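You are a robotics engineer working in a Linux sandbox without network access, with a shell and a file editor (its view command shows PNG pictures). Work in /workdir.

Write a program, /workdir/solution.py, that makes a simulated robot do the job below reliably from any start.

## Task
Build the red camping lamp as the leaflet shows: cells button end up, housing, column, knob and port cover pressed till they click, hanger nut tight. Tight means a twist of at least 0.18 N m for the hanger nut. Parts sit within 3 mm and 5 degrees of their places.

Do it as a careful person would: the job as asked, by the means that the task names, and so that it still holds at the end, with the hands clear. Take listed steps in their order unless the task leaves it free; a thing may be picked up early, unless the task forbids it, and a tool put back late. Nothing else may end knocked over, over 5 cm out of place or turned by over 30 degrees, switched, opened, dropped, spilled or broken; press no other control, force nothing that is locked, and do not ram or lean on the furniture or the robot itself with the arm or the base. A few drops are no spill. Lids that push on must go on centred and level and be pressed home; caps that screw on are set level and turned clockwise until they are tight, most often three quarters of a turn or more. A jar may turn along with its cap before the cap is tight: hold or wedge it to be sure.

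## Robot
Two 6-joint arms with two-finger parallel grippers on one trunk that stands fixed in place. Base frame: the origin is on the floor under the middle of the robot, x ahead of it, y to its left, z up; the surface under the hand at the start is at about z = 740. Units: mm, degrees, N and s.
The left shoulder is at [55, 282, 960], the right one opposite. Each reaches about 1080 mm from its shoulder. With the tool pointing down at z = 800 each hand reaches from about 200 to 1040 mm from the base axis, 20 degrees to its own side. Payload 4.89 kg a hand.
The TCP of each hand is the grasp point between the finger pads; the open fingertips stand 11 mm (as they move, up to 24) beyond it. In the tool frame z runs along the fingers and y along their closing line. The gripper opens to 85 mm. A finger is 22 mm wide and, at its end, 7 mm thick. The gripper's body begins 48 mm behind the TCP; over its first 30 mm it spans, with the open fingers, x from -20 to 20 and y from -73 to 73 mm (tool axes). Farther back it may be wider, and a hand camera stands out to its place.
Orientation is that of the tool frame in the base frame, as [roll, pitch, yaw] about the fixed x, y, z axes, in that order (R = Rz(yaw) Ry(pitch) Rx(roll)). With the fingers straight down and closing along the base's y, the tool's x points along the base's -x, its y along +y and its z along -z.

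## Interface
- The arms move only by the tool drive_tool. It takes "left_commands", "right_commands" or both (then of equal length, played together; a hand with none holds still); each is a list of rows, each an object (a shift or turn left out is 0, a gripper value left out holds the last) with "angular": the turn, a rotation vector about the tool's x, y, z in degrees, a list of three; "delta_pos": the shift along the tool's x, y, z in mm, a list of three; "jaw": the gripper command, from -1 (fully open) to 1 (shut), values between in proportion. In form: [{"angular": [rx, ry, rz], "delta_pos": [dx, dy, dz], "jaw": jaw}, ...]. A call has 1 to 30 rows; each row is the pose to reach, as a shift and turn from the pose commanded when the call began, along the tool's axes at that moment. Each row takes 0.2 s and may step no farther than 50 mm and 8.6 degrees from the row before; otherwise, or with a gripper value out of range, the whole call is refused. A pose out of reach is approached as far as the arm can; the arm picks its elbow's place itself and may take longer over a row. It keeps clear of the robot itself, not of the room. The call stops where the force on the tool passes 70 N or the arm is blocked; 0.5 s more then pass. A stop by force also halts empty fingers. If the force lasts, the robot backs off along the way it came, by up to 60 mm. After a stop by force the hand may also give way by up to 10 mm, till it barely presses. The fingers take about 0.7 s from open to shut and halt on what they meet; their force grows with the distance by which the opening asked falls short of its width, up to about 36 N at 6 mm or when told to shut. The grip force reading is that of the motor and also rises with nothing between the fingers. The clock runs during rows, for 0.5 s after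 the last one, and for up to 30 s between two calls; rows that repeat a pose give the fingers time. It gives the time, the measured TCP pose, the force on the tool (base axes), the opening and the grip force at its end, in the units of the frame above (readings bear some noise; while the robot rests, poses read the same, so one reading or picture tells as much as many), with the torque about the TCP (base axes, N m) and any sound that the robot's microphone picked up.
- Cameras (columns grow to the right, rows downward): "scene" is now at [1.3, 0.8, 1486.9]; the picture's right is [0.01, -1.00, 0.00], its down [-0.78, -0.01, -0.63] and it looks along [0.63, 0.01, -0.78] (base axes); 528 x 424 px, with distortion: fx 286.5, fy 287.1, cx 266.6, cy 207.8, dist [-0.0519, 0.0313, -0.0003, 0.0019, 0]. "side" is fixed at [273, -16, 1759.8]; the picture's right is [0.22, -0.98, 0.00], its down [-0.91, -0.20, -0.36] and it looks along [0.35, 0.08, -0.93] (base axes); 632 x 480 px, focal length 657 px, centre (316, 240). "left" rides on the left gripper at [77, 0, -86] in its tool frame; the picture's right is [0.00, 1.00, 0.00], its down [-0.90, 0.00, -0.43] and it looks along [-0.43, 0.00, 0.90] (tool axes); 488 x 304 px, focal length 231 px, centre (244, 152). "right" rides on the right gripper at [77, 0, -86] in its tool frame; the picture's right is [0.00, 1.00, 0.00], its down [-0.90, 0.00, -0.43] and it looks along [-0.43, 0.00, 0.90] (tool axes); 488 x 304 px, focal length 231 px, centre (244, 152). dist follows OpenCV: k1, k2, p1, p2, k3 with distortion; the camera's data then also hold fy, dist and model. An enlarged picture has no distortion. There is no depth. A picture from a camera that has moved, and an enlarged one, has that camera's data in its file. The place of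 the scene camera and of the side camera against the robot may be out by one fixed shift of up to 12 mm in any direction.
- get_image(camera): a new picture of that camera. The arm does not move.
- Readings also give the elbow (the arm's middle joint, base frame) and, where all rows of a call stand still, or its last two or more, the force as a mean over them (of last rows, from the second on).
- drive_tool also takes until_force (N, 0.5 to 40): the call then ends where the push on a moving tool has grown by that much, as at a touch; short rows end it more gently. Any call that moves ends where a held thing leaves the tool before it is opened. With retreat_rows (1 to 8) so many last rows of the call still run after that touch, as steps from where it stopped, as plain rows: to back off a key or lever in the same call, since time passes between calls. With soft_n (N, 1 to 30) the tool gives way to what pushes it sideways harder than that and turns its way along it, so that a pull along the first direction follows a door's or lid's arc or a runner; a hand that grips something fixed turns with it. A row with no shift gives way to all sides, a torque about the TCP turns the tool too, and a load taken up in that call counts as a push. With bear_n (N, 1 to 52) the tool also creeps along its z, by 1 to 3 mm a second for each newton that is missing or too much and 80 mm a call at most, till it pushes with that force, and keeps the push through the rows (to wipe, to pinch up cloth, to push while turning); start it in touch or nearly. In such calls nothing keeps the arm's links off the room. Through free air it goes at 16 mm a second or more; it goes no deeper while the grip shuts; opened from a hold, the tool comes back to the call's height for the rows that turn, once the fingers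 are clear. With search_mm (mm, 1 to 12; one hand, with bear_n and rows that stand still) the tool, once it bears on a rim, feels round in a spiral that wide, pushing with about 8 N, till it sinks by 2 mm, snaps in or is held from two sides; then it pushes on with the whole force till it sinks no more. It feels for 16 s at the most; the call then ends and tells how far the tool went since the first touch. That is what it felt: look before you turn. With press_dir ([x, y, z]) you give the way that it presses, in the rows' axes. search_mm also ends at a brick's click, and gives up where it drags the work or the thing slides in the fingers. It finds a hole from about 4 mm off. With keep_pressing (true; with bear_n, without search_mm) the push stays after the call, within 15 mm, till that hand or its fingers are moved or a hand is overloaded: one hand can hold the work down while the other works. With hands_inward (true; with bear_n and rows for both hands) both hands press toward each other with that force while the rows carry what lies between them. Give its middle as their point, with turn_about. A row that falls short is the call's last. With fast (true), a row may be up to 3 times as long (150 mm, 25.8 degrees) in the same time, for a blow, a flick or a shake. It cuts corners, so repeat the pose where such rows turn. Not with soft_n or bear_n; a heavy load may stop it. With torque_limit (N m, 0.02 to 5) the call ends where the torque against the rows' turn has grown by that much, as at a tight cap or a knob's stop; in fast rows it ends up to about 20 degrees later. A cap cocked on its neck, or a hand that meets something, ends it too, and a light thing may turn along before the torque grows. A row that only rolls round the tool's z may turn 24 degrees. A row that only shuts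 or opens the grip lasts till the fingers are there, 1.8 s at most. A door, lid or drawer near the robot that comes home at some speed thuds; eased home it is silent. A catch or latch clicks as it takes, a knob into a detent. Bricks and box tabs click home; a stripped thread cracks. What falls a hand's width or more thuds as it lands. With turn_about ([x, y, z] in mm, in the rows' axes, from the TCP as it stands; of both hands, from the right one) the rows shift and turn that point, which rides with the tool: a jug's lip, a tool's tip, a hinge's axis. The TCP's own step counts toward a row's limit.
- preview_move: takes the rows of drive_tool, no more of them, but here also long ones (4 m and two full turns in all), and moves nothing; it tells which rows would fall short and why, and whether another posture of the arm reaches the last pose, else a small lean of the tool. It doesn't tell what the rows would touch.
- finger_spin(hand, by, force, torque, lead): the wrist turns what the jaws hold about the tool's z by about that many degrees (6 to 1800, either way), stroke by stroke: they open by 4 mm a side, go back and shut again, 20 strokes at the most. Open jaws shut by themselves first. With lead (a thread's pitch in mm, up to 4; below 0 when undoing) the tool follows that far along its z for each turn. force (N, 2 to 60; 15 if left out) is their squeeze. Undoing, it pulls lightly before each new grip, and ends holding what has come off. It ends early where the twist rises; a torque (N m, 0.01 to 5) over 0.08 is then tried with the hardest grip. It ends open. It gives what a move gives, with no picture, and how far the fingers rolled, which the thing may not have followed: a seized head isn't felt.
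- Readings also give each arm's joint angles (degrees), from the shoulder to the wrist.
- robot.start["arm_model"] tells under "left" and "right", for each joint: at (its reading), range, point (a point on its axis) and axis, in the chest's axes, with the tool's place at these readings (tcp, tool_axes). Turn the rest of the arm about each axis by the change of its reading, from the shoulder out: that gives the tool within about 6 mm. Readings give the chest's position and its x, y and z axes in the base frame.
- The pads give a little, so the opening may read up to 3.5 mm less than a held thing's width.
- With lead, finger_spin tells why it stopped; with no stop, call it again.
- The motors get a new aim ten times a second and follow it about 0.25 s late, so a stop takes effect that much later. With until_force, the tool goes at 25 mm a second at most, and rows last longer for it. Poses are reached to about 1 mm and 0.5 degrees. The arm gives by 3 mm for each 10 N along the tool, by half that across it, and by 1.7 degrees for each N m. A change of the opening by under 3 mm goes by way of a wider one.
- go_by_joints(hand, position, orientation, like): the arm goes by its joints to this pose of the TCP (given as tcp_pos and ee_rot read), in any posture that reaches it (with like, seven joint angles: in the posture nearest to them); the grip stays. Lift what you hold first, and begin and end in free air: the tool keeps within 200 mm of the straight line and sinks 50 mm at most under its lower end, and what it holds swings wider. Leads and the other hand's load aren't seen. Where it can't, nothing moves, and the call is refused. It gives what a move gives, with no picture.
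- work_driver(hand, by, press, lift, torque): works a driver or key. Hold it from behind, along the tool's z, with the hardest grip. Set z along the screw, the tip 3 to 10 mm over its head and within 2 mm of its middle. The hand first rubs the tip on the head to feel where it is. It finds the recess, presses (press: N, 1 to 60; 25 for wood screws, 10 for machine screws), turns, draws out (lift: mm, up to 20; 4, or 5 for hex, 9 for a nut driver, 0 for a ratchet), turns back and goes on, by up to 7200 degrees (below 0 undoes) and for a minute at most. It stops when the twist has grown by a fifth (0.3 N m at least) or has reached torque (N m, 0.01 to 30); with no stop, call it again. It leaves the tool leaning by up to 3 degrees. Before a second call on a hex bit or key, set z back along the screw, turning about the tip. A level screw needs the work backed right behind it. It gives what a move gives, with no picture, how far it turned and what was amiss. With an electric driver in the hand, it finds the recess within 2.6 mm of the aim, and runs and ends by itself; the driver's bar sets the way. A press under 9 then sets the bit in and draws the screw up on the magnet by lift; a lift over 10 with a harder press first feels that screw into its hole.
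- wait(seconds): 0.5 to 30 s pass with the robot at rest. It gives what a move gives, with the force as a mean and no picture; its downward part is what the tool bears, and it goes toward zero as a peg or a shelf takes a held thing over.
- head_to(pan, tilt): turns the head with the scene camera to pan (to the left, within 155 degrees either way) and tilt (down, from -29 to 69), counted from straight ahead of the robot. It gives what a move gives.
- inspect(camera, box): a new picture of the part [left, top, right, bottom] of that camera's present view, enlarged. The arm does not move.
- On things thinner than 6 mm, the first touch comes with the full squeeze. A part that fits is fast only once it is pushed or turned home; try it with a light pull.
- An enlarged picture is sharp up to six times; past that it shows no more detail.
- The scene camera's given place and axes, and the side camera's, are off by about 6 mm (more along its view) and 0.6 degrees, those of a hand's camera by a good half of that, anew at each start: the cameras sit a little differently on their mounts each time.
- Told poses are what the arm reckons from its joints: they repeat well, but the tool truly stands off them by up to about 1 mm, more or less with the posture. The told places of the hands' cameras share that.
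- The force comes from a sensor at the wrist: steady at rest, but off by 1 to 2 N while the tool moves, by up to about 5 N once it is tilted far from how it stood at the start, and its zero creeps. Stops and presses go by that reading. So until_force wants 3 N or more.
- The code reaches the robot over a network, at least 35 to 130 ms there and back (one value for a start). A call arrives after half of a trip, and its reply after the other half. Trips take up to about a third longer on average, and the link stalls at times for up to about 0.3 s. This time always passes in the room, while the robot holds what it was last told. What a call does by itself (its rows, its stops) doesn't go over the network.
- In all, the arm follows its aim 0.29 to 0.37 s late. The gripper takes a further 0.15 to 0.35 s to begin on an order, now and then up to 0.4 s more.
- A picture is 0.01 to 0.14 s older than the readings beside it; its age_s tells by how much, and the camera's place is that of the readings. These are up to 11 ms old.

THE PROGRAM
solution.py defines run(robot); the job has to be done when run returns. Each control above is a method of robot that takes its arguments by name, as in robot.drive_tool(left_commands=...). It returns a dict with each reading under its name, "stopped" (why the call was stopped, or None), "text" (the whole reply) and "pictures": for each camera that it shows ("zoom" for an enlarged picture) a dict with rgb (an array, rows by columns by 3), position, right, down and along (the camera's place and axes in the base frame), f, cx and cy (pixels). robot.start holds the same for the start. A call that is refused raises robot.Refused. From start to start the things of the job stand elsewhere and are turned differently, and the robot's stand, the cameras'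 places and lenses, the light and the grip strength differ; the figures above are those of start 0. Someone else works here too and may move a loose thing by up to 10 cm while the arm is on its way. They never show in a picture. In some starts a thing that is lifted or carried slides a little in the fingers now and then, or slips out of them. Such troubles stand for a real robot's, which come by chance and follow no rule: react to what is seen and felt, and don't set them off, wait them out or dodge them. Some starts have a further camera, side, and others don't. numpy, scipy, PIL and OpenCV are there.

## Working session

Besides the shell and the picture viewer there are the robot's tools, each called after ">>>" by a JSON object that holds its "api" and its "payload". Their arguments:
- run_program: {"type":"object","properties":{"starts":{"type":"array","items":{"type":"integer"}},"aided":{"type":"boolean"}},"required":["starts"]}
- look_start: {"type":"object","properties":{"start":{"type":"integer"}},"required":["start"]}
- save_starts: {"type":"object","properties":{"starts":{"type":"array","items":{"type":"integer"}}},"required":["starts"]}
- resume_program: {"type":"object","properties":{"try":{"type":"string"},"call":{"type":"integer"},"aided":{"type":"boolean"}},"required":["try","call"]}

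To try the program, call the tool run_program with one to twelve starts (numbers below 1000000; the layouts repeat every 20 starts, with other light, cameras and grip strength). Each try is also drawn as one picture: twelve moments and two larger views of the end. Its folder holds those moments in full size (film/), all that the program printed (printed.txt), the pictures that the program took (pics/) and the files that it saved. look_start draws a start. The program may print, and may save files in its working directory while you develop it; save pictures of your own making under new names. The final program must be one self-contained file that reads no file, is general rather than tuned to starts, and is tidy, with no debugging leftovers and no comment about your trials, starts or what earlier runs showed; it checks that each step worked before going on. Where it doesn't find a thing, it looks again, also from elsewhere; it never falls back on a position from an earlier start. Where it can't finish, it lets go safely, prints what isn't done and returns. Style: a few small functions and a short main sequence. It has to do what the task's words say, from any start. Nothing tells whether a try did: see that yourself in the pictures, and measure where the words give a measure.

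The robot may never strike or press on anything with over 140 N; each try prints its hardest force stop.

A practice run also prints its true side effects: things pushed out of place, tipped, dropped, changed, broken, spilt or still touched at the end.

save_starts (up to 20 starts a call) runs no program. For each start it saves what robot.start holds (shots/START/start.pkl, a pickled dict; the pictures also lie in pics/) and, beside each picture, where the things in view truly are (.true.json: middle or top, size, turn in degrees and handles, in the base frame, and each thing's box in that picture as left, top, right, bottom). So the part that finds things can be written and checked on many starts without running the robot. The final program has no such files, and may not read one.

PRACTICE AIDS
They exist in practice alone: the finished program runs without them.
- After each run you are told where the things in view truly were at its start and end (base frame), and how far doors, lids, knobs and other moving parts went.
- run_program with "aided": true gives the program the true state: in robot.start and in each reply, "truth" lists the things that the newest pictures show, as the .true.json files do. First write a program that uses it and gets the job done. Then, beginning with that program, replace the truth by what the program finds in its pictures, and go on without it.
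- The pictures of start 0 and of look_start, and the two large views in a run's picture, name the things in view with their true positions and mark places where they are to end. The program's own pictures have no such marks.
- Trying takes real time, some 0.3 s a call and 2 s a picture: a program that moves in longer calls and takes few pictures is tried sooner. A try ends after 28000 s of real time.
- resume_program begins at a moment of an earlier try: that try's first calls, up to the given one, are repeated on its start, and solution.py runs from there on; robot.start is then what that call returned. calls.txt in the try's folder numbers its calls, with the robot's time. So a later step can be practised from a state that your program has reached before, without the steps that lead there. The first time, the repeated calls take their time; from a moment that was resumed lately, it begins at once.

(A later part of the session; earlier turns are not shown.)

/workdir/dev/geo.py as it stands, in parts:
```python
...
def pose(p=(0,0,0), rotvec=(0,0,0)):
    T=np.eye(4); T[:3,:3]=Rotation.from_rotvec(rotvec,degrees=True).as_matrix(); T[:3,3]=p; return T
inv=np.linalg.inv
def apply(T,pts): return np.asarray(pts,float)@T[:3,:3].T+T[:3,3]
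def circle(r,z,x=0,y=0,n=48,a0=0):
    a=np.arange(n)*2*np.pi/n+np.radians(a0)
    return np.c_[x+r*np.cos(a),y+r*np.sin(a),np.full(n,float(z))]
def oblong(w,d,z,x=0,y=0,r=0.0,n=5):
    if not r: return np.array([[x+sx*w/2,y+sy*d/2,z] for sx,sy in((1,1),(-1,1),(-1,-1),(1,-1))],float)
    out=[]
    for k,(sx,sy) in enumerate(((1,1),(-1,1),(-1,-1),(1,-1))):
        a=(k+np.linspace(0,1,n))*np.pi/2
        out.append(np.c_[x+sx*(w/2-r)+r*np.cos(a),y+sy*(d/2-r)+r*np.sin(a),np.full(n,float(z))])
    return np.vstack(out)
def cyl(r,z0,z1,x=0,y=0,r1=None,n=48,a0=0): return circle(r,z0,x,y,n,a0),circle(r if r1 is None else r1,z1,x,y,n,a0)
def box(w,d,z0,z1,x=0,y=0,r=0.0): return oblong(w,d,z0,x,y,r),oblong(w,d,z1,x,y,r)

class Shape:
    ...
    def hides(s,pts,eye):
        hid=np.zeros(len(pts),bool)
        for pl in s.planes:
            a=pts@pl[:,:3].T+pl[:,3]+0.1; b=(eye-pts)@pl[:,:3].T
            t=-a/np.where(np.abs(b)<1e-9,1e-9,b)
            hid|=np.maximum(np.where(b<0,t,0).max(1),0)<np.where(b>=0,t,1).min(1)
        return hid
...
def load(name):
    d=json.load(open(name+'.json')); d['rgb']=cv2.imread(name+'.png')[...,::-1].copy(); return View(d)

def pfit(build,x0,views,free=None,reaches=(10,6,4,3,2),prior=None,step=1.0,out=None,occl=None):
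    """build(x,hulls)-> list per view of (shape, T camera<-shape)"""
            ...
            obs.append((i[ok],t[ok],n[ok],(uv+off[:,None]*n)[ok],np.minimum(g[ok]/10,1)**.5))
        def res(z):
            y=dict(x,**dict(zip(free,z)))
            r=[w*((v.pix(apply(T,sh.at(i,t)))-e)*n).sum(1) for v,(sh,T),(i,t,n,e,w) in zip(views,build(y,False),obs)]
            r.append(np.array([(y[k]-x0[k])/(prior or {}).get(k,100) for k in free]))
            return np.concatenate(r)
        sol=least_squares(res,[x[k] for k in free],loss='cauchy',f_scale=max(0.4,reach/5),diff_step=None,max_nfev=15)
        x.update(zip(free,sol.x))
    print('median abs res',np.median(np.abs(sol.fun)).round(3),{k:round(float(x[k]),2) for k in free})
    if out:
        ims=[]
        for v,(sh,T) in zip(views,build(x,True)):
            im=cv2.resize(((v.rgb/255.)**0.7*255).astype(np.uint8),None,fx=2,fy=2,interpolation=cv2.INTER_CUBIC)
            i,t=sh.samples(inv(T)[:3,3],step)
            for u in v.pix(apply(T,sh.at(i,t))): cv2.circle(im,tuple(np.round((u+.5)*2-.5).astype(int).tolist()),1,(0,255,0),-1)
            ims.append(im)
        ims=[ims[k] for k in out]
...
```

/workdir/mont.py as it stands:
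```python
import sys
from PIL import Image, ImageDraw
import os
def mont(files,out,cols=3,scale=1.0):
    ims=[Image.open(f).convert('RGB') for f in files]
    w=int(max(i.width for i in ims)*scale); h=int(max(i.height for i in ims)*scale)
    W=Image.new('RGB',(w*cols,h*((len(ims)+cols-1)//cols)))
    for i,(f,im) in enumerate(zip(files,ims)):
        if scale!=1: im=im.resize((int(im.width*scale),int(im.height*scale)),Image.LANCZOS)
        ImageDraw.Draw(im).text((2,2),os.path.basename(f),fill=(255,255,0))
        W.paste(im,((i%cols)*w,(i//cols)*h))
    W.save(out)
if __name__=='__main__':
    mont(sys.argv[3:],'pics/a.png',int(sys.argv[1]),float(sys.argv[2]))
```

View /workdir/pics/a.png

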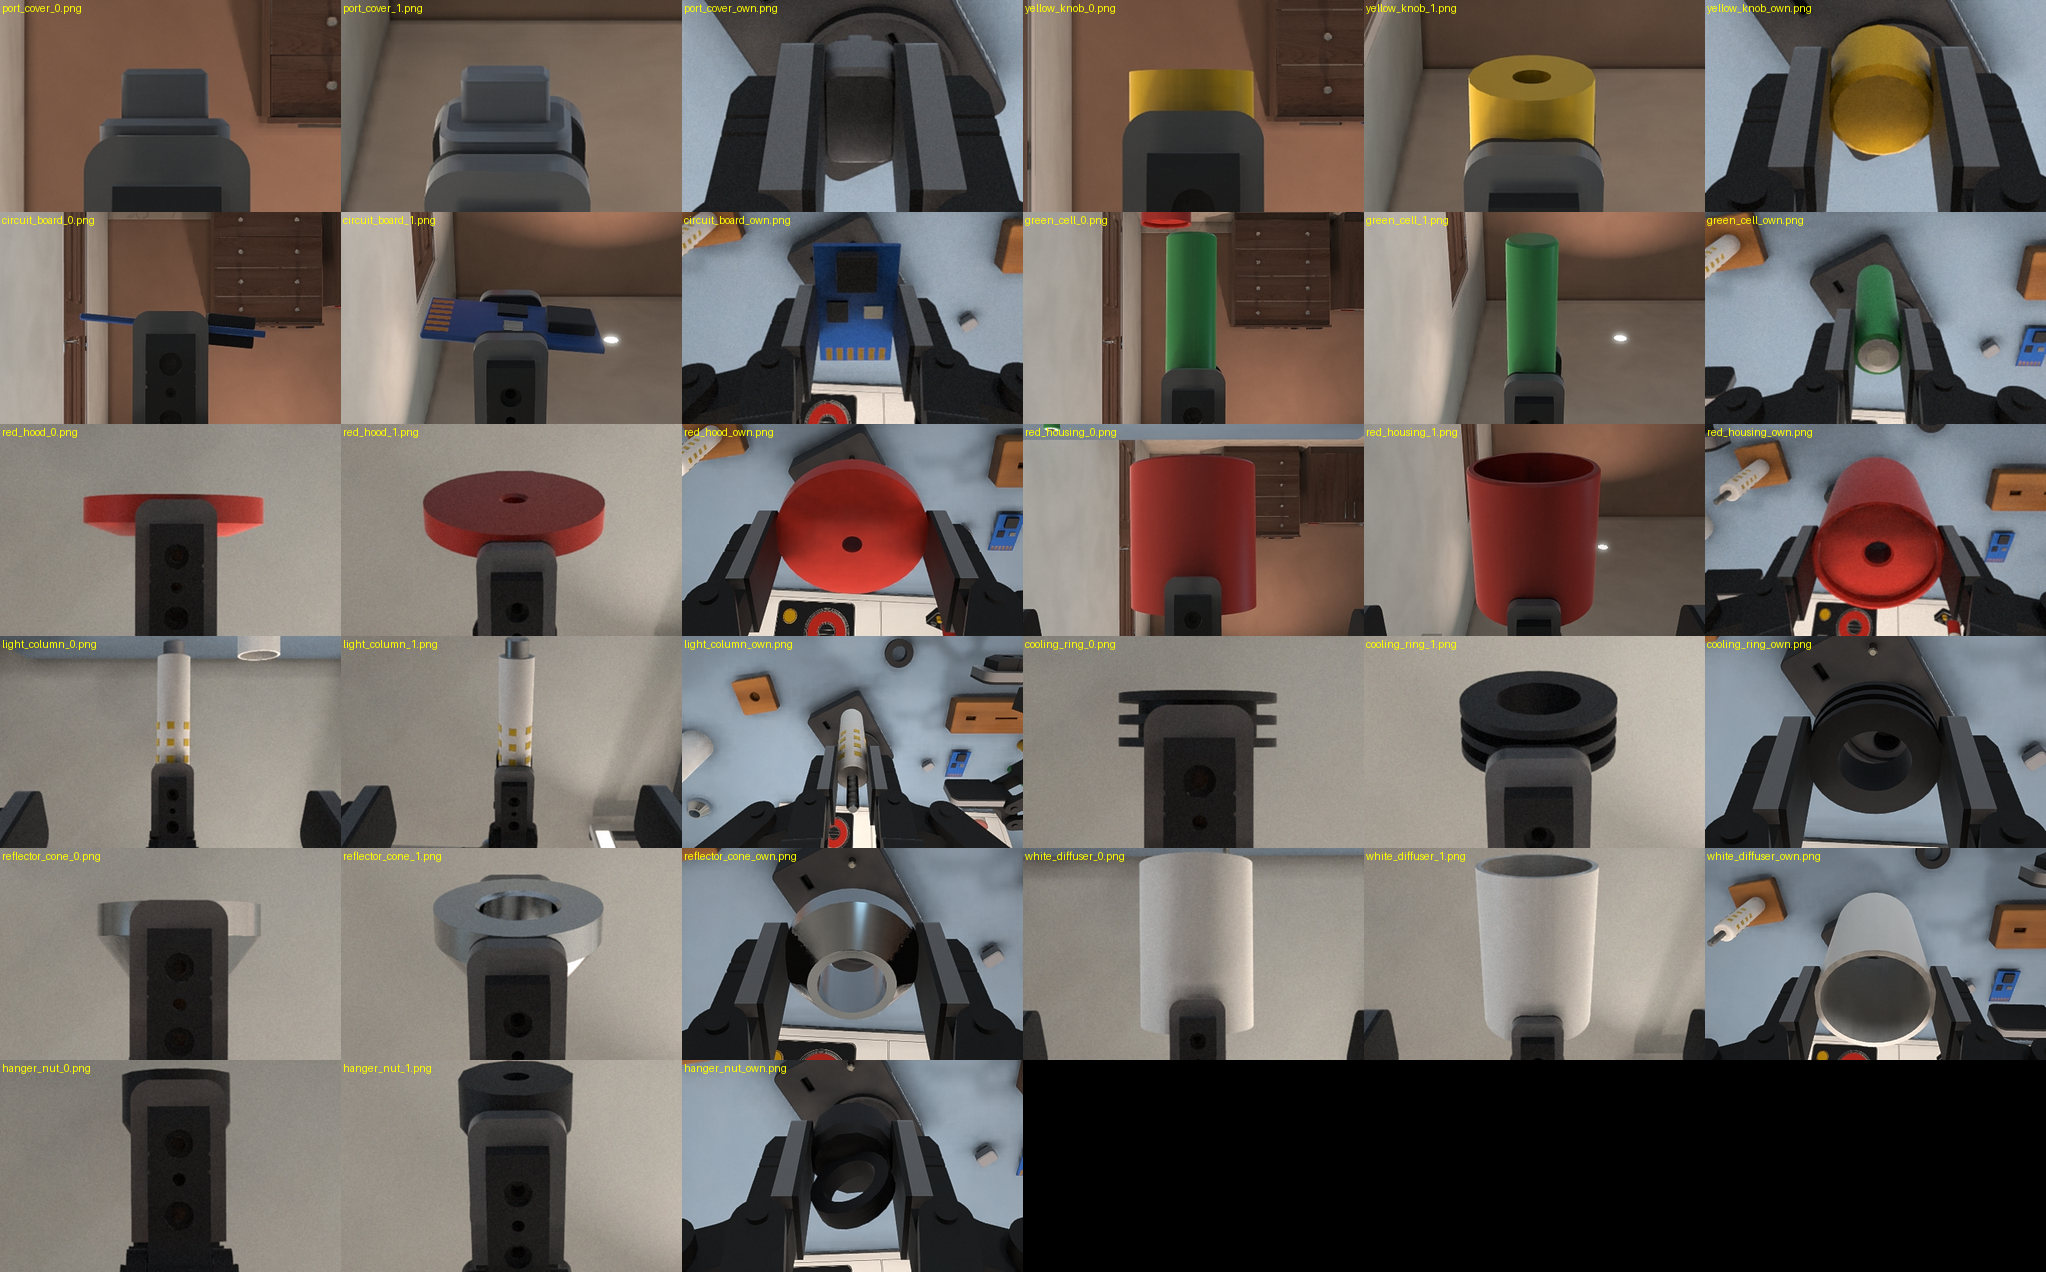

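```bash
cd /workdir/dev; cat >> geo.py <<'E'
NOM=pose((77,0,-86),(0,-25.53,0))@pose(rotvec=(0,0,90))
def tool(name,kind='tool'):
    d=json.load(open(f'{name}.{kind}.json')); T=np.eye(4); T[:3,:3]=d['R']; T[:3,3]=d['p']; return T,d
def tip(w): return 10.35+np.sqrt(57.5**2-(37-(85.3-w)/2)**2)-44
def pads(w):
    o=oblong(22,37.4,0,r=5); o=np.r_[o[:10],[[-11,-18.7,0],[11,-18.7,0]]]
    return Shape([tuple(np.c_[o[:,0],np.full(len(o),y),o[:,1]+tip(w)-18.7] for y in ys) for ys in((w/2+6.7,w/2+.1),(-w/2-.1,-w/2-6.7))])
def mount(p): return pose([p[k] for k in('cx','cy','cz')],[p[k] for k in('rx','ry','rz')])
E
cat > m4.py <<'E'
from geo import *
import sys
D='/workdir/runs/005_start0/'
M={}
for h in('left','right'):
    v=load(D+'fing_'+h); sh=pads(85.3)
    p=dict(cx=0,cy=0,cz=0,rx=0,ry=0,rz=0)
    b=lambda p,_:[(sh,inv(NOM@mount(p)))]
    p=pfit(b,p,[v],['cx','cy','cz'],reaches=(25,20,15,10,5,3))
    p=pfit(b,p,[v],None,reaches=(4,3,2,2))
    M[h]=NOM@mount(p)
M['left']=NOM@pose((-1.58,4.55,2.39),(-.2,.28,.02))
def yring(R,z,y,n=32):
    c=circle(R,0,n=n); return np.c_[c[:,0],np.full(n,y),c[:,1]+z]
parts={
'port_cover':('left',11,12,90,dict(w=18,d=12,h=16.5,s=6.5,sw=11.5,sd=4,r=2.5,c=1),lambda p:([box(p['sw'],p['sd'],0,p['s']),box(p['w'],p['d'],p['s']+p['c'],p['h']-p['c'],r=p['r'])],[oblong(p['w']-2*p['c'],p['d']-2*p['c'],p['h'],r=1.5),oblong(p['w']-2*p['c'],p['d']-2*p['c'],p['s'],r=1.5)])),
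'yellow_knob':('left',8,21,0,dict(R=10.2,h=16,c=1.4,r=3.3),lambda p:([cyl(p['R'],0,p['h']-p['c']),cyl(p['R'],p['h']-p['c'],p['h'],r1=p['R']-p['c'])],[circle(p['r'],0)])),
'green_cell':('left',50,18,0,dict(R=9.15,h=64.5,c=.8,r=7,b=3.6,t=66),lambda p:([cyl(p['R']-p['c'],0,p['c'],r1=p['R']),cyl(p['R'],p['c'],p['h']),cyl(p['b'],p['h'],p['t'])],[circle(p['r'],p['h'])])),
'red_housing':('left',50,58,0,dict(R=28.8,h=65,ri=26,rt=27,hole=6,fl=61),lambda p:([cyl(p['R'],0,p['fl'])],[circle(p['ri'],0),circle(p['R'],p['h']),circle(p['rt'],p['h']),circle(p['hole'],p['fl'])])),
'light_column':('right',68,18,0,dict(R=8.8,pr=6,pl=9,h=84,sr=3,t=105),lambda p:([cyl(p['pr'],0,p['pl']),cyl(p['R'],p['pl'],p['h']),cyl(p['sr'],p['h'],p['t'])],[])),
'cooling_ring':('right',4,36,0,dict(R=18,h=12,r=9.6,f=2),lambda p:([cyl(p['R'],0,p['f']),cyl(p['R'],p['h']/2-p['f']/2,p['h']/2+p['f']/2),cyl(p['R'],p['h']-p['f'],p['h'])],[circle(p['r'],0),circle(p['r'],p['h'])])),
'reflector_cone':('right',2,42,0,dict(R=20.8,s=7,h=19,rt=12.5,r=10),lambda p:([cyl(p['R'],0,p['s']),cyl(p['R'],p['s'],p['h'],r1=p['rt'])],[circle(p['r'],0),circle(p['r'],p['h'])])),
'white_diffuser':('right',60,52,0,dict(R=26,h=74,r=23.5),lambda p:([cyl(p['R'],0,p['h'])],[circle(p['r'],0),circle(p['r'],p['h'])])),
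'red_hood':('right',3,58,0,dict(R=29,s=8,h=12,rt=10,r=3.7,r0=4.5),lambda p:([cyl(p['R'],0,p['s']),cyl(p['R'],p['s'],p['h'],r1=p['rt'])],[circle(p['r0'],0),circle(p['r'],p['h'])])),
}
def fitpart(name):
    h,gz,w,yaw,p0,f=parts[name]; o='right' if h=='left' else 'left'
    views=[];Ts=[]
    for k in('0','1','own'):
        n=f'{D}{name}_{k}'; v=load(n); views.append(v)
        Th,d=tool(n,'holder' if k!='own' else 'tool')
        Ts.append(inv(tool(n)[0]@M[o if k!='own' else h])@Th)
    pd=pads(d['open']); fat=Shape([box(16,d['open']+24,-60,tip(d['open'])-5,y=0)[::1]][:0]+[box(20,12,-70,tip(d['open'])-5,y=s*(d['open']/2+6)) for s in(1,-1)]+pd.solids)
    p=dict(p0,x=0,y=0,z=0,a=0,b=0,ex=0,ey=0,ez=0)
    def build(p,hl):
        sh=Shape(*f(p),hl); P=pose((p['x'],p['y'],tip(w)+gz+p['z']),(p['a'],p['b'],0))@pose(rotvec=(180,0,0))
        return [(sh,T@(pose((p['ex'],p['ey'],p['ez'])) if i<2 else np.eye(4))@P) for i,T in enumerate(Ts)]
    oc=lambda i,q: fat.hides(apply(inv(Ts[i]@(pose((p['ex'],p['ey'],p['ez'])) if i<2 else np.eye(4))),q),inv(Ts[i])[:3,3])
    print(name)
    p=pfit(build,p,views,['x','y','z','ex','ey','ez'],reaches=(40,30,20,12,8),occl=oc,prior=dict(ey=1,y=1),step=.7)
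    p=pfit(build,p,views,None,reaches=(10,8,6,4,3),occl=oc,prior=dict(ey=.3,y=.3),out=[0,1,2],step=.7)
    im=cv2.imread('/workdir/pics/a.png'); cv2.imwrite(f'/workdir/pics/fit_{name}.png',cv2.resize(im,None,fx=.35,fy=.35,interpolation=cv2.INTER_AREA))
for n in sys.argv[1:] or parts: fitpart(n)
E
time python3 m4.py; cd ..; python3 mont.py 3 1 pics/fit_*.png
```

```text
median abs res 0.271 {'cx': -0.9, 'cy': 4.82, 'cz': 2.22}
median abs res 0.135 {'cx': -1.3, 'cy': 4.63, 'cz': 2.31, 'rx': -0.11, 'ry': 0.23, 'rz': 0.07}
median abs res 0.167 {'cx': 0.34, 'cy': -0.62, 'cz': 2.21}
median abs res 0.109 {'cx': 0.22, 'cy': -0.2, 'cz': 2.05, 'rx': 0.24, 'ry': 0.09, 'rz': 0.07}
port_cover
median abs res 0.605 {'x': 10.44, 'y': 0.07, 'z': -19.68, 'ex': -10.98, 'ey': -0.73, 'ez': 18.35}
median abs res 0.264 {'w': 18.82, 'd': 12.41, 'h': 17.32, 's': 6.93, 'sw': 12.17, 'sd': 2.63, 'r': 3.17, 'c': 1.03, 'x': 8.44, 'y': 0.17, 'z': -16.15, 'a': 0.0, 'b': 0.39, 'ex': -9.28, 'ey': -0.65, 'ez': 15.3}
yellow_knob
median abs res 0.706 {'x': 1.22, 'y': -0.2, 'z': -3.82, 'ex': -1.47, 'ey': -0.37, 'ez': 3.31}
median abs res 0.266 {'R': 10.51, 'h': 16.87, 'c': 1.5, 'r': 3.19, 'x': -0.86, 'y': -0.06, 'z': -0.22, 'a': -0.36, 'b': -0.1, 'ex': 0.56, 'ey': -0.23, 'ez': -0.37}
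green_cellTraceback (most recent call last):
  File "/workdir/dev/m4.py", line 43, in <module>
    for n in sys.argv[1:] or parts: fitpart(n)
                                    ~~~~~~~^^^
  File "/workdir/dev/m4.py", line 40, in fitpart
    p=pfit(build,p,views,['x','y','z','ex','ey','ez'],reaches=(40,30,20,12,8),occl=oc,prior=dict(ey=1,y=1),step=.7)
  File "/workdir/dev/geo.py", line 79, in pfit
    for vi,(v,(sh,T)) in enumerate(zip(views,build(x,True))):
                                             ~~~~~^^^^^^^^
  File "/workdir/dev/m4.py", line 36, in build
    sh=Shape(*f(p),hl); P=pose((p['x'],p['y'],tip(w)+gz+p['z']),(p['a'],p['b'],0))@pose(rotvec=(180,0,0))
  File "/workdir/dev/geo.py", line 29, in __init__
    if hulls: s.planes=[np.unique(ConvexHull(np.vstack(so)).equations.round(5),axis=0) for so in solids]
                                  ~~~~~~~~~~^^^^^^^^^^^^^^^
  File "scipy/spatial/_qhull.pyx", line 2492, in scipy.spatial._qhull.ConvexHull.__init__
  File "scipy/spatial/_qhull.pyx", line 356, in scipy.spatial._qhull._Qhull.__init__
scipy.spatial._qhull.QhullError: QH6013 qhull input error: input is less than 3-dimensional since all points have the same x coordinate    0

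While executing:  | qhull i Qt
Options selected for Qhull 2020.2.r 2020/08/31:
  run-id 104984955  incidence  Qtriangulate  _pre-merge  _zero-centrum
  _max-width 1.5  Error-roundoff 5.9e-14  _one-merge 4.1e-13
  _near-inside 2.1e-12  Visible-distance 1.2e-13  U-max-coplanar 1.2e-13
  Width-outside 2.4e-13  _wide-facet 7.1e-13  _maxoutside 4.7e-13


real	0m2.167s
user	0m2.127s
sys	0m0.145s
```

View /workdir/pics/a.png

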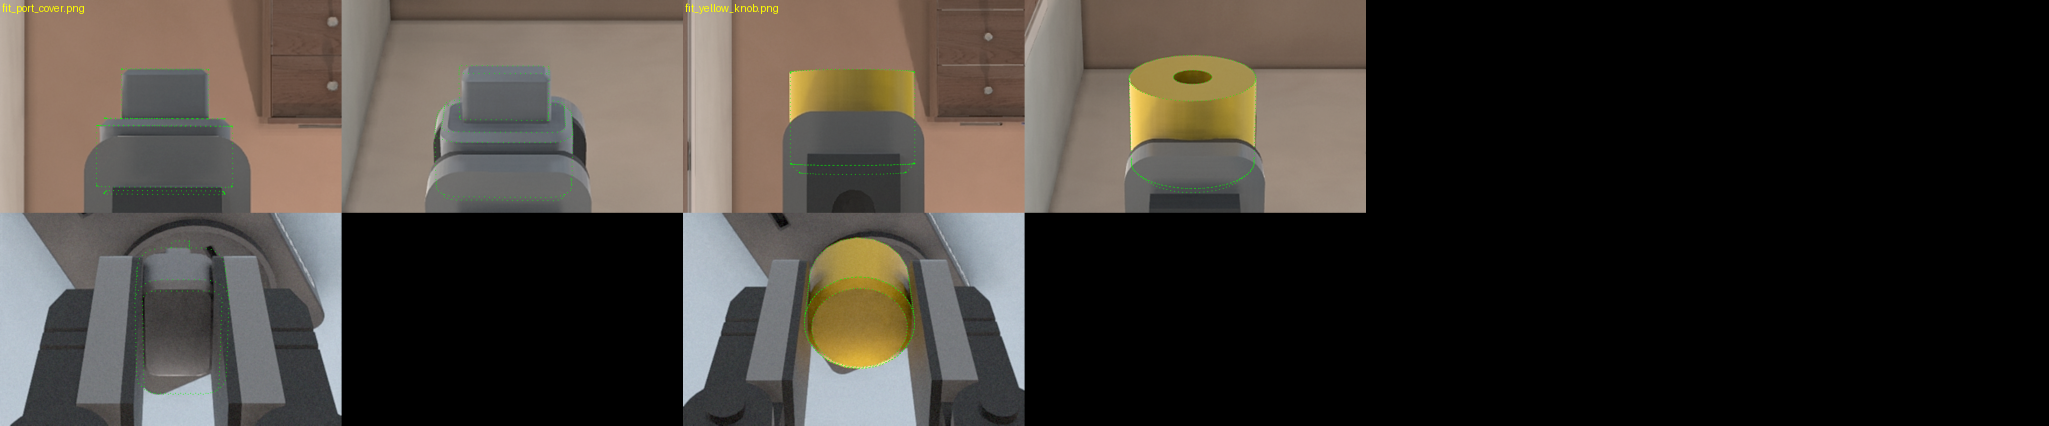

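```bash
cd /workdir/dev; python3 - <<'E'
s=open('m4.py').read()
s=s.replace("reaches=(40,30,20,12,8),occl=oc,prior=dict(ey=1,y=1)","reaches=(20,12,8),occl=oc,prior=dict(ey=.3,y=.3,x=.2,z=.2,ex=.2,ez=.2)")
s=s.replace("prior=dict(ey=.3,y=.3)","prior=dict({k:.4 for k in p},x=.2,z=.2,ex=.2,ez=.2,ey=.1,y=.1,c=.1)")
s=s.replace("'port_cover':('left',11,","'port_cover':('left',9.3,").replace("h=16.5,s=6.5,sw=11.5,sd=4","h=17,s=7,sw=11.8,sd=4.2")
s=s.replace("'green_cell':('left',50,","'green_cell':('left',49.5,").replace("'light_column':('right',68,","'light_column':('right',66.5,").replace("'red_hood':('right',3,","'red_hood':('right',2,").replace("'reflector_cone':('right',2,","'reflector_cone':('right',1,")
open('m4.py','w').write(s)
E
time python3 m4.py; cd ..; python3 mont.py 3 1 pics/fit_*.png
```

```text
median abs res 0.271 {'cx': -0.9, 'cy': 4.82, 'cz': 2.22}
median abs res 0.135 {'cx': -1.3, 'cy': 4.63, 'cz': 2.31, 'rx': -0.11, 'ry': 0.23, 'rz': 0.07}
median abs res 0.167 {'cx': 0.34, 'cy': -0.62, 'cz': 2.21}
median abs res 0.109 {'cx': 0.22, 'cy': -0.2, 'cz': 2.05, 'rx': 0.24, 'ry': 0.09, 'rz': 0.07}
port_cover
median abs res 1.157 {'x': -0.42, 'y': 0.17, 'z': -0.11, 'ex': -0.21, 'ey': 1.26, 'ez': -0.05}
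median abs res 0.256 {'w': 18.32, 'd': 11.94, 'h': 17.27, 's': 7.25, 'sw': 11.59, 'sd': 3.49, 'r': 2.68, 'c': 1.06, 'x': -0.34, 'y': 0.33, 'z': -0.04, 'a': 0.0, 'b': -0.03, 'ex': -0.23, 'ey': 1.18, 'ez': 0.14}
yellow_knob
median abs res 0.724 {'x': 1.18, 'y': -0.2, 'z': -3.76, 'ex': -1.43, 'ey': -0.36, 'ez': 3.25}
median abs res 0.279 {'R': 10.5, 'h': 16.82, 'c': 1.5, 'r': 3.19, 'x': -0.71, 'y': -0.08, 'z': -0.48, 'a': -0.31, 'b': -0.08, 'ex': 0.4, 'ey': -0.24, 'ez': -0.11}
green_cellTraceback (most recent call last):
  File "/workdir/dev/m4.py", line 43, in <module>
    for n in sys.argv[1:] or parts: fitpart(n)
                                    ~~~~~~~^^^
  File "/workdir/dev/m4.py", line 40, in fitpart
    p=pfit(build,p,views,['x','y','z','ex','ey','ez'],reaches=(20,12,8),occl=oc,prior=dict(ey=.3,y=.3,x=.2,z=.2,ex=.2,ez=.2),step=.7)
  File "/workdir/dev/geo.py", line 79, in pfit
    for vi,(v,(sh,T)) in enumerate(zip(views,build(x,True))):
                                             ~~~~~^^^^^^^^
  File "/workdir/dev/m4.py", line 36, in build
    sh=Shape(*f(p),hl); P=pose((p['x'],p['y'],tip(w)+gz+p['z']),(p['a'],p['b'],0))@pose(rotvec=(180,0,0))
  File "/workdir/dev/geo.py", line 29, in __init__
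    if hulls: s.planes=[np.unique(ConvexHull(np.vstack(so)).equations.round(5),axis=0) for so in solids]
                                  ~~~~~~~~~~^^^^^^^^^^^^^^^
  File "scipy/spatial/_qhull.pyx", line 2492, in scipy.spatial._qhull.ConvexHull.__init__
  File "scipy/spatial/_qhull.pyx", line 356, in scipy.spatial._qhull._Qhull.__init__
scipy.spatial._qhull.QhullError: QH6013 qhull input error: input is less than 3-dimensional since all points have the same x coordinate    0

While executing:  | qhull i Qt
Options selected for Qhull 2020.2.r 2020/08/31:
  run-id 105270674  incidence  Qtriangulate  _pre-merge  _zero-centrum
  _max-width 1.5  Error-roundoff 5.9e-14  _one-merge 4.1e-13
  _near-inside 2.1e-12  Visible-distance 1.2e-13  U-max-coplanar 1.2e-13
  Width-outside 2.4e-13  _wide-facet 7.1e-13  _maxoutside 4.7e-13


real	0m1.783s
user	0m2.211s
sys	0m0.099s
```

View /workdir/pics/a.png

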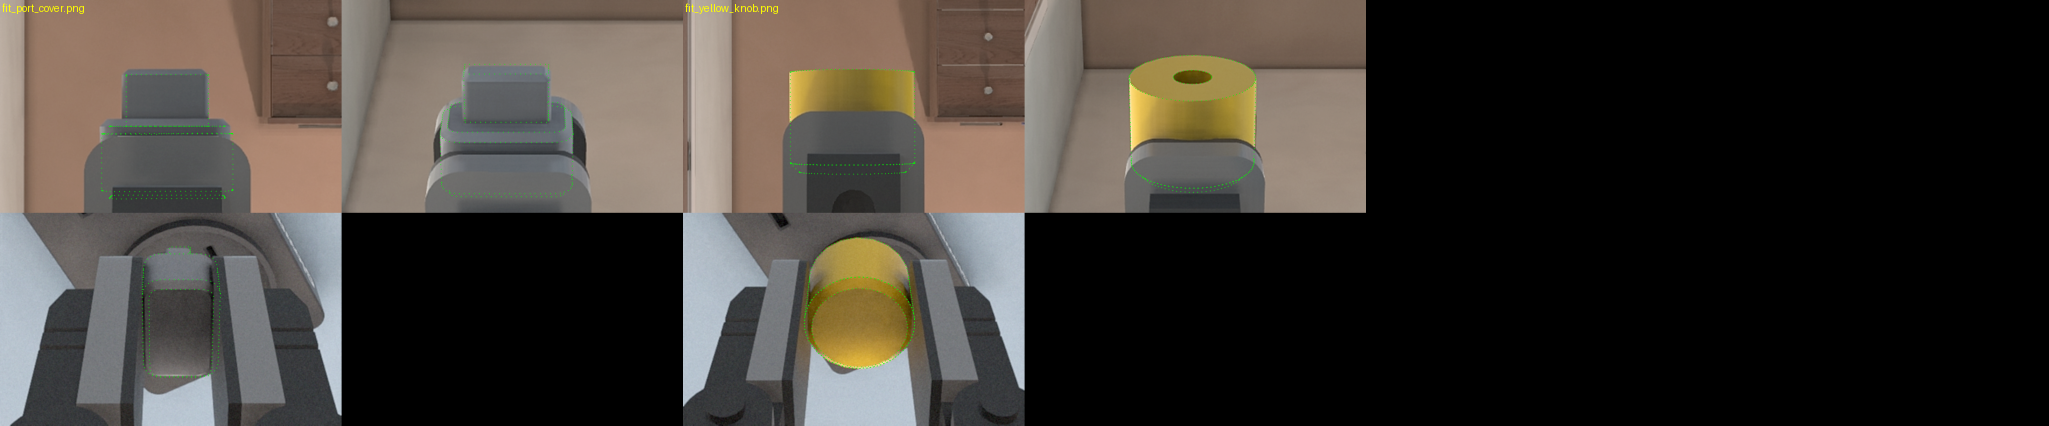

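```bash
cd /workdir/dev; python3 - <<'E'
s=open('m4.py').read()
s=s.replace("b=3.6,t=66","bt=3.6,t=66").replace("cyl(p['b'],","cyl(p['bt'],")
open('m4.py','w').write(s)
s=open('geo.py').read()
s=s.replace("r.append(np.array([(y[k]-x0[k])/(prior or {}).get(k,100) for k in free]))","r.append(np.repeat([(y[k]-x0[k])/(prior or {}).get(k,100)/10 for k in free],100))")
s=s.replace("np.median(np.abs(sol.fun))","np.median(np.abs(sol.fun[:-100*len(free)]))")
open('geo.py','w').write(s)
E
time python3 m4.py; cd ..; python3 mont.py 3 1 pics/fit_*.png
```

```text
median abs res 0.273 {'cx': -0.9, 'cy': 4.82, 'cz': 2.22}
median abs res 0.138 {'cx': -1.3, 'cy': 4.63, 'cz': 2.31, 'rx': -0.11, 'ry': 0.23, 'rz': 0.07}
median abs res 0.168 {'cx': 0.34, 'cy': -0.62, 'cz': 2.21}
median abs res 0.112 {'cx': 0.22, 'cy': -0.2, 'cz': 2.05, 'rx': 0.24, 'ry': 0.09, 'rz': 0.07}
port_cover
median abs res 1.192 {'x': -0.4, 'y': 0.19, 'z': -0.14, 'ex': -0.23, 'ey': 1.23, 'ez': -0.01}
median abs res 0.246 {'w': 18.32, 'd': 11.94, 'h': 17.26, 's': 7.25, 'sw': 11.57, 'sd': 4.42, 'r': 2.65, 'c': 1.06, 'x': -0.34, 'y': 0.31, 'z': -0.04, 'a': 0.07, 'b': -0.02, 'ex': -0.22, 'ey': 1.21, 'ez': 0.13}
yellow_knob
median abs res 1.031 {'x': 0.13, 'y': -0.16, 'z': -2.12, 'ex': -0.35, 'ey': -0.37, 'ez': 1.6}
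median abs res 0.283 {'R': 10.43, 'h': 16.44, 'c': 1.51, 'r': 3.18, 'x': 0.11, 'y': -0.12, 'z': -1.96, 'a': -0.15, 'b': 0.06, 'ex': -0.42, 'ey': -0.3, 'ez': 1.4}
green_cell
median abs res 0.745 {'x': -1.15, 'y': -0.5, 'z': -0.49, 'ex': -0.22, 'ey': -1.08, 'ez': 0.24}
median abs res 0.406 {'R': 9.25, 'h': 64.5, 'c': 0.94, 'r': 7.36, 'bt': 3.74, 't': 65.78, 'x': -1.27, 'y': -0.85, 'z': -0.48, 'a': 0.81, 'b': 0.13, 'ex': -0.03, 'ey': -1.13, 'ez': 0.41}
red_housing
median abs res 1.27 {'x': 0.38, 'y': -0.28, 'z': -1.73, 'ex': -0.22, 'ey': -0.78, 'ez': 1.59}
median abs res 0.32 {'R': 29.02, 'h': 65.4, 'ri': 25.87, 'rt': 29.0, 'hole': 4.86, 'fl': 65.39, 'x': -0.18, 'y': -0.25, 'z': -0.29, 'a': 0.08, 'b': -0.17, 'ex': 0.23, 'ey': 0.42, 'ez': 0.36}
light_column
median abs res 1.104 {'x': -0.36, 'y': -0.11, 'z': 0.15, 'ex': -0.36, 'ey': 0.25, 'ez': 0.5}
median abs res 0.466 {'R': 9.15, 'pr': 5.91, 'pl': 8.19, 'h': 85.11, 'sr': 2.87, 't': 105.04, 'x': -0.57, 'y': -0.55, 'z': -0.39, 'a': 0.44, 'b': -0.17, 'ex': -0.14, 'ey': 0.14, 'ez': 0.37}
cooling_ring
median abs res 0.465 {'x': -0.15, 'y': -0.01, 'z': -0.37, 'ex': 0.12, 'ey': 0.76, 'ez': 0.73}
median abs res 0.237 {'R': 18.02, 'h': 12.06, 'r': 9.75, 'f': 2.05, 'x': -0.21, 'y': 0.06, 'z': -0.3, 'a': -0.46, 'b': -0.16, 'ex': 0.18, 'ey': 0.69, 'ez': 0.74}
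reflector_cone
median abs res 1.173 {'x': -0.51, 'y': -0.01, 'z': -0.45, 'ex': -0.26, 'ey': 0.4, 'ez': 0.44}
median abs res 0.299 {'R': 20.97, 's': 8.09, 'h': 19.15, 'rt': 12.53, 'r': 9.79, 'x': -0.4, 'y': 0.04, 'z': -0.31, 'a': -0.41, 'b': 0.12, 'ex': -0.32, 'ey': -0.05, 'ez': 0.53}
white_diffuser
median abs res 0.34 {'x': -0.2, 'y': -0.0, 'z': -0.98, 'ex': -0.2, 'ey': 0.91, 'ez': 0.86}
median abs res 0.239 {'R': 26.07, 'h': 74.32, 'r': 23.43, 'x': -0.2, 'y': -0.03, 'z': -0.77, 'a': 0.01, 'b': -0.01, 'ex': -0.21, 'ey': 0.68, 'ez': 0.69}
red_hood
median abs res 0.217 {'x': 0.45, 'y': -0.02, 'z': 0.05, 'ex': 0.0, 'ey': -0.69, 'ez': 0.42}
median abs res 0.162 {'R': 29.05, 's': 8.0, 'h': 11.96, 'rt': 10.14, 'r': 3.68, 'r0': 4.61, 'x': 0.37, 'y': -0.01, 'z': 0.17, 'a': -0.07, 'b': -0.02, 'ex': 0.1, 'ey': -0.73, 'ez': 0.33}
real	0m5.586s
user	0m8.988s
sys	0m0.172s
```

View /workdir/pics/a.png

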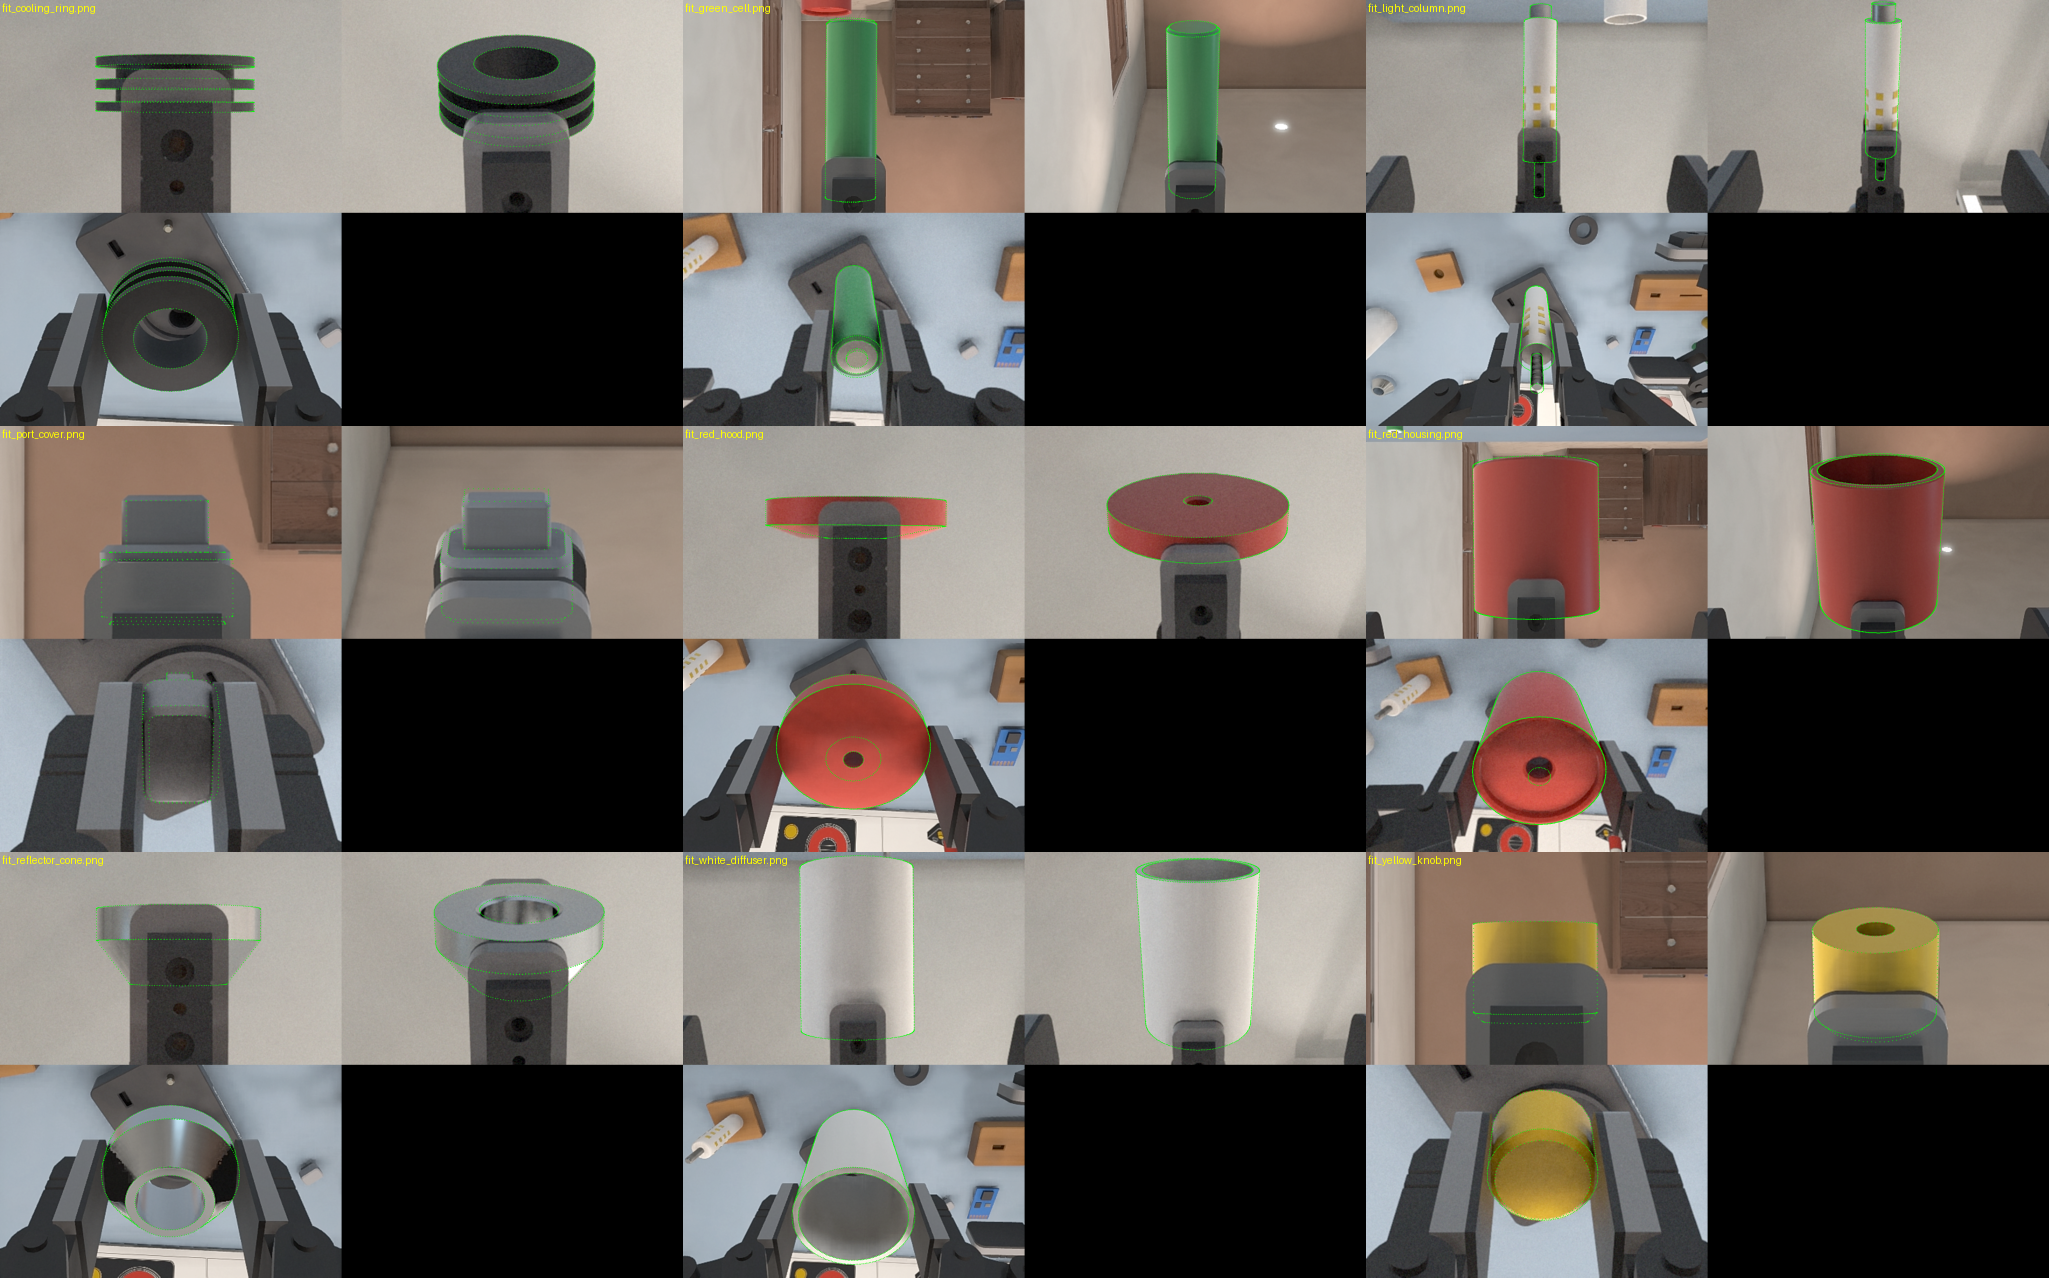

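```bash
cd /workdir
cd dev; cat > m5.py <<'E'
from geo import *
D3='/workdir/runs/003_start0/'; D='/workdir/runs/005_start0/'
CL=pose((-1.39,4.2,2.94),(-.2,.27,.02)); CR=pose((.22,-.2,2.05),(.24,.09,.07))
def go(names,C,p,f,first,tag,R=lambda p:np.eye(4)):
    views=[load(D3+n) for n in names]
    def build(p,h):
        sh=Shape(*f(p),h); P=pose((p['x'],p['y'],p['z']),(0,0,p.get('yaw',0)))@R(p)
        return [(sh,inv(v.T@C)@P) for v in views]
    p=pfit(build,p,views,first,reaches=(20,12,8,5),step=.7,prior=dict(z=.1))
    p=pfit(build,p,views,None,reaches=(6,4,3,2),prior=dict({k:.5 for k in p},z=.05),out=list(range(len(views))),step=.7)
    im=cv2.imread('/workdir/pics/a.png'); cv2.imwrite(f'/workdir/pics/g_{tag}.png',cv2.resize(im,None,fx=.5,fy=.5,interpolation=cv2.INTER_AREA))
go(['red_housing_0_0','red_housing_0_40'],CL,dict(x=586.5,y=417.5,z=741,h=65,rt=27.3,hole=6,ch=7.2,fl=61,fr=26.3),lambda p:([cyl(29,0,p['fl']-1)],[circle(29,p['h']),circle(p['rt'],p['h']),circle(p['hole'],p['fl']-1.2),circle(p['ch'],p['fl'])]),['x','y','z'],'housing')
def board(p):
    sol=[box(30,56,-.8,.8,y=28),box(p['w1'],p['w1'],.8,p['h1'],p['x1'],p['y1']),box(p['w2'],p['d2'],.8,3,p['x2'],p['y2']),box(p['w3'],p['d3'],.8,2.8,p['x3'],p['y3'])]
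    return sol,[oblong(2.4,p['gl'],.8,(i-2.5)*p['gp'],p['gy']) for i in range(6)]
go(['circuit_board_0_0'],CL,dict(x=730,y=177,z=741.8,yaw=89,t=6,w1=14,h1=5,x1=0,y1=45,w2=8,d2=10,x2=7,y2=27.5,w3=7,d3=6,x3=-6.5,y3=27,gl=7,gp=4.4,gy=4),board,['x','y','yaw'],'board',lambda p:pose(rotvec=(p['t'],0,0)))
def yr(R,z,y,n=24):
    c=circle(R,0,n=n); return np.c_[c[:,0],np.full(n,y),c[:,1]+z]
go(['hanger_nut_0_40'],CR,dict(x=855,y=-185,z=740.5,yaw=112,R=14,h=14,Ro=12.5,Ri=8,zc=25,t=3.5),lambda p:([cyl(p['R'],0,p['h'],n=12),(yr(p['Ro'],p['zc'],p['t']),yr(p['Ro'],p['zc'],-p['t']))],[yr(p['Ri'],p['zc'],p['t']),yr(p['Ri'],p['zc'],-p['t'])]),['x','y','yaw'],'nut')
go(['cell_stand_0_0'],CL,dict(x=606,y=244.5,z=741,yaw=-90,a=-75,b=-30,R=10,s=24,sw=33,sd=3,q=75,qw=14,qd=6),lambda p:([box(200,50,0,22,r=3)],[circle(p['R'],22,p['a']),circle(p['R'],22,p['b']),oblong(p['sw'],p['sd'],22,p['s']),oblong(p['qw'],p['qd'],22,p['q'])]),['x','y','yaw'],'stand')
E
python3 m5.py; cd ..; python3 mont.py 2 1 pics/g_*.png runs/005_start0/circuit_board_0.png runs/005_start0/hanger_nut_1.png
```

```text
median abs res 1.081 {'x': 585.8, 'y': 416.57, 'z': 741.05}
median abs res 0.422 {'x': 585.93, 'y': 416.64, 'z': 741.09, 'h': 64.57, 'rt': 27.71, 'hole': 6.0, 'ch': 7.34, 'fl': 61.85, 'fr': 26.3}
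median abs res 0.307 {'x': 729.84, 'y': 177.45, 'yaw': 89.11}
median abs res 0.183 {'x': 729.86, 'y': 177.45, 'z': 741.77, 'yaw': 89.15, 't': 4.84, 'w1': 14.04, 'h1': 4.95, 'x1': 0.05, 'y1': 45.89, 'w2': 7.01, 'd2': 9.51, 'x2': 6.52, 'y2': 26.15, 'w3': 7.99, 'd3': 6.72, 'x3': -6.94, 'y3': 26.35, 'gl': 7.82, 'gp': 4.4, 'gy': 3.96}
median abs res 1.193 {'x': 856.48, 'y': -185.02, 'yaw': 112.29}
median abs res 0.109 {'x': 856.55, 'y': -185.11, 'z': 740.5, 'yaw': 112.18, 'R': 14.09, 'h': 11.9, 'Ro': 12.06, 'Ri': 8.03, 'zc': 25.5, 't': 3.03}
median abs res 0.448 {'x': 606.29, 'y': 243.93, 'yaw': -89.94}
median abs res 0.339 {'x': 606.28, 'y': 243.64, 'z': 740.91, 'yaw': -89.97, 'a': -75.11, 'b': -30.32, 'R': 10.19, 's': 23.38, 'sw': 32.99, 'sd': 2.78, 'q': 73.88, 'qw': 14.06, 'qd': 5.88}
```

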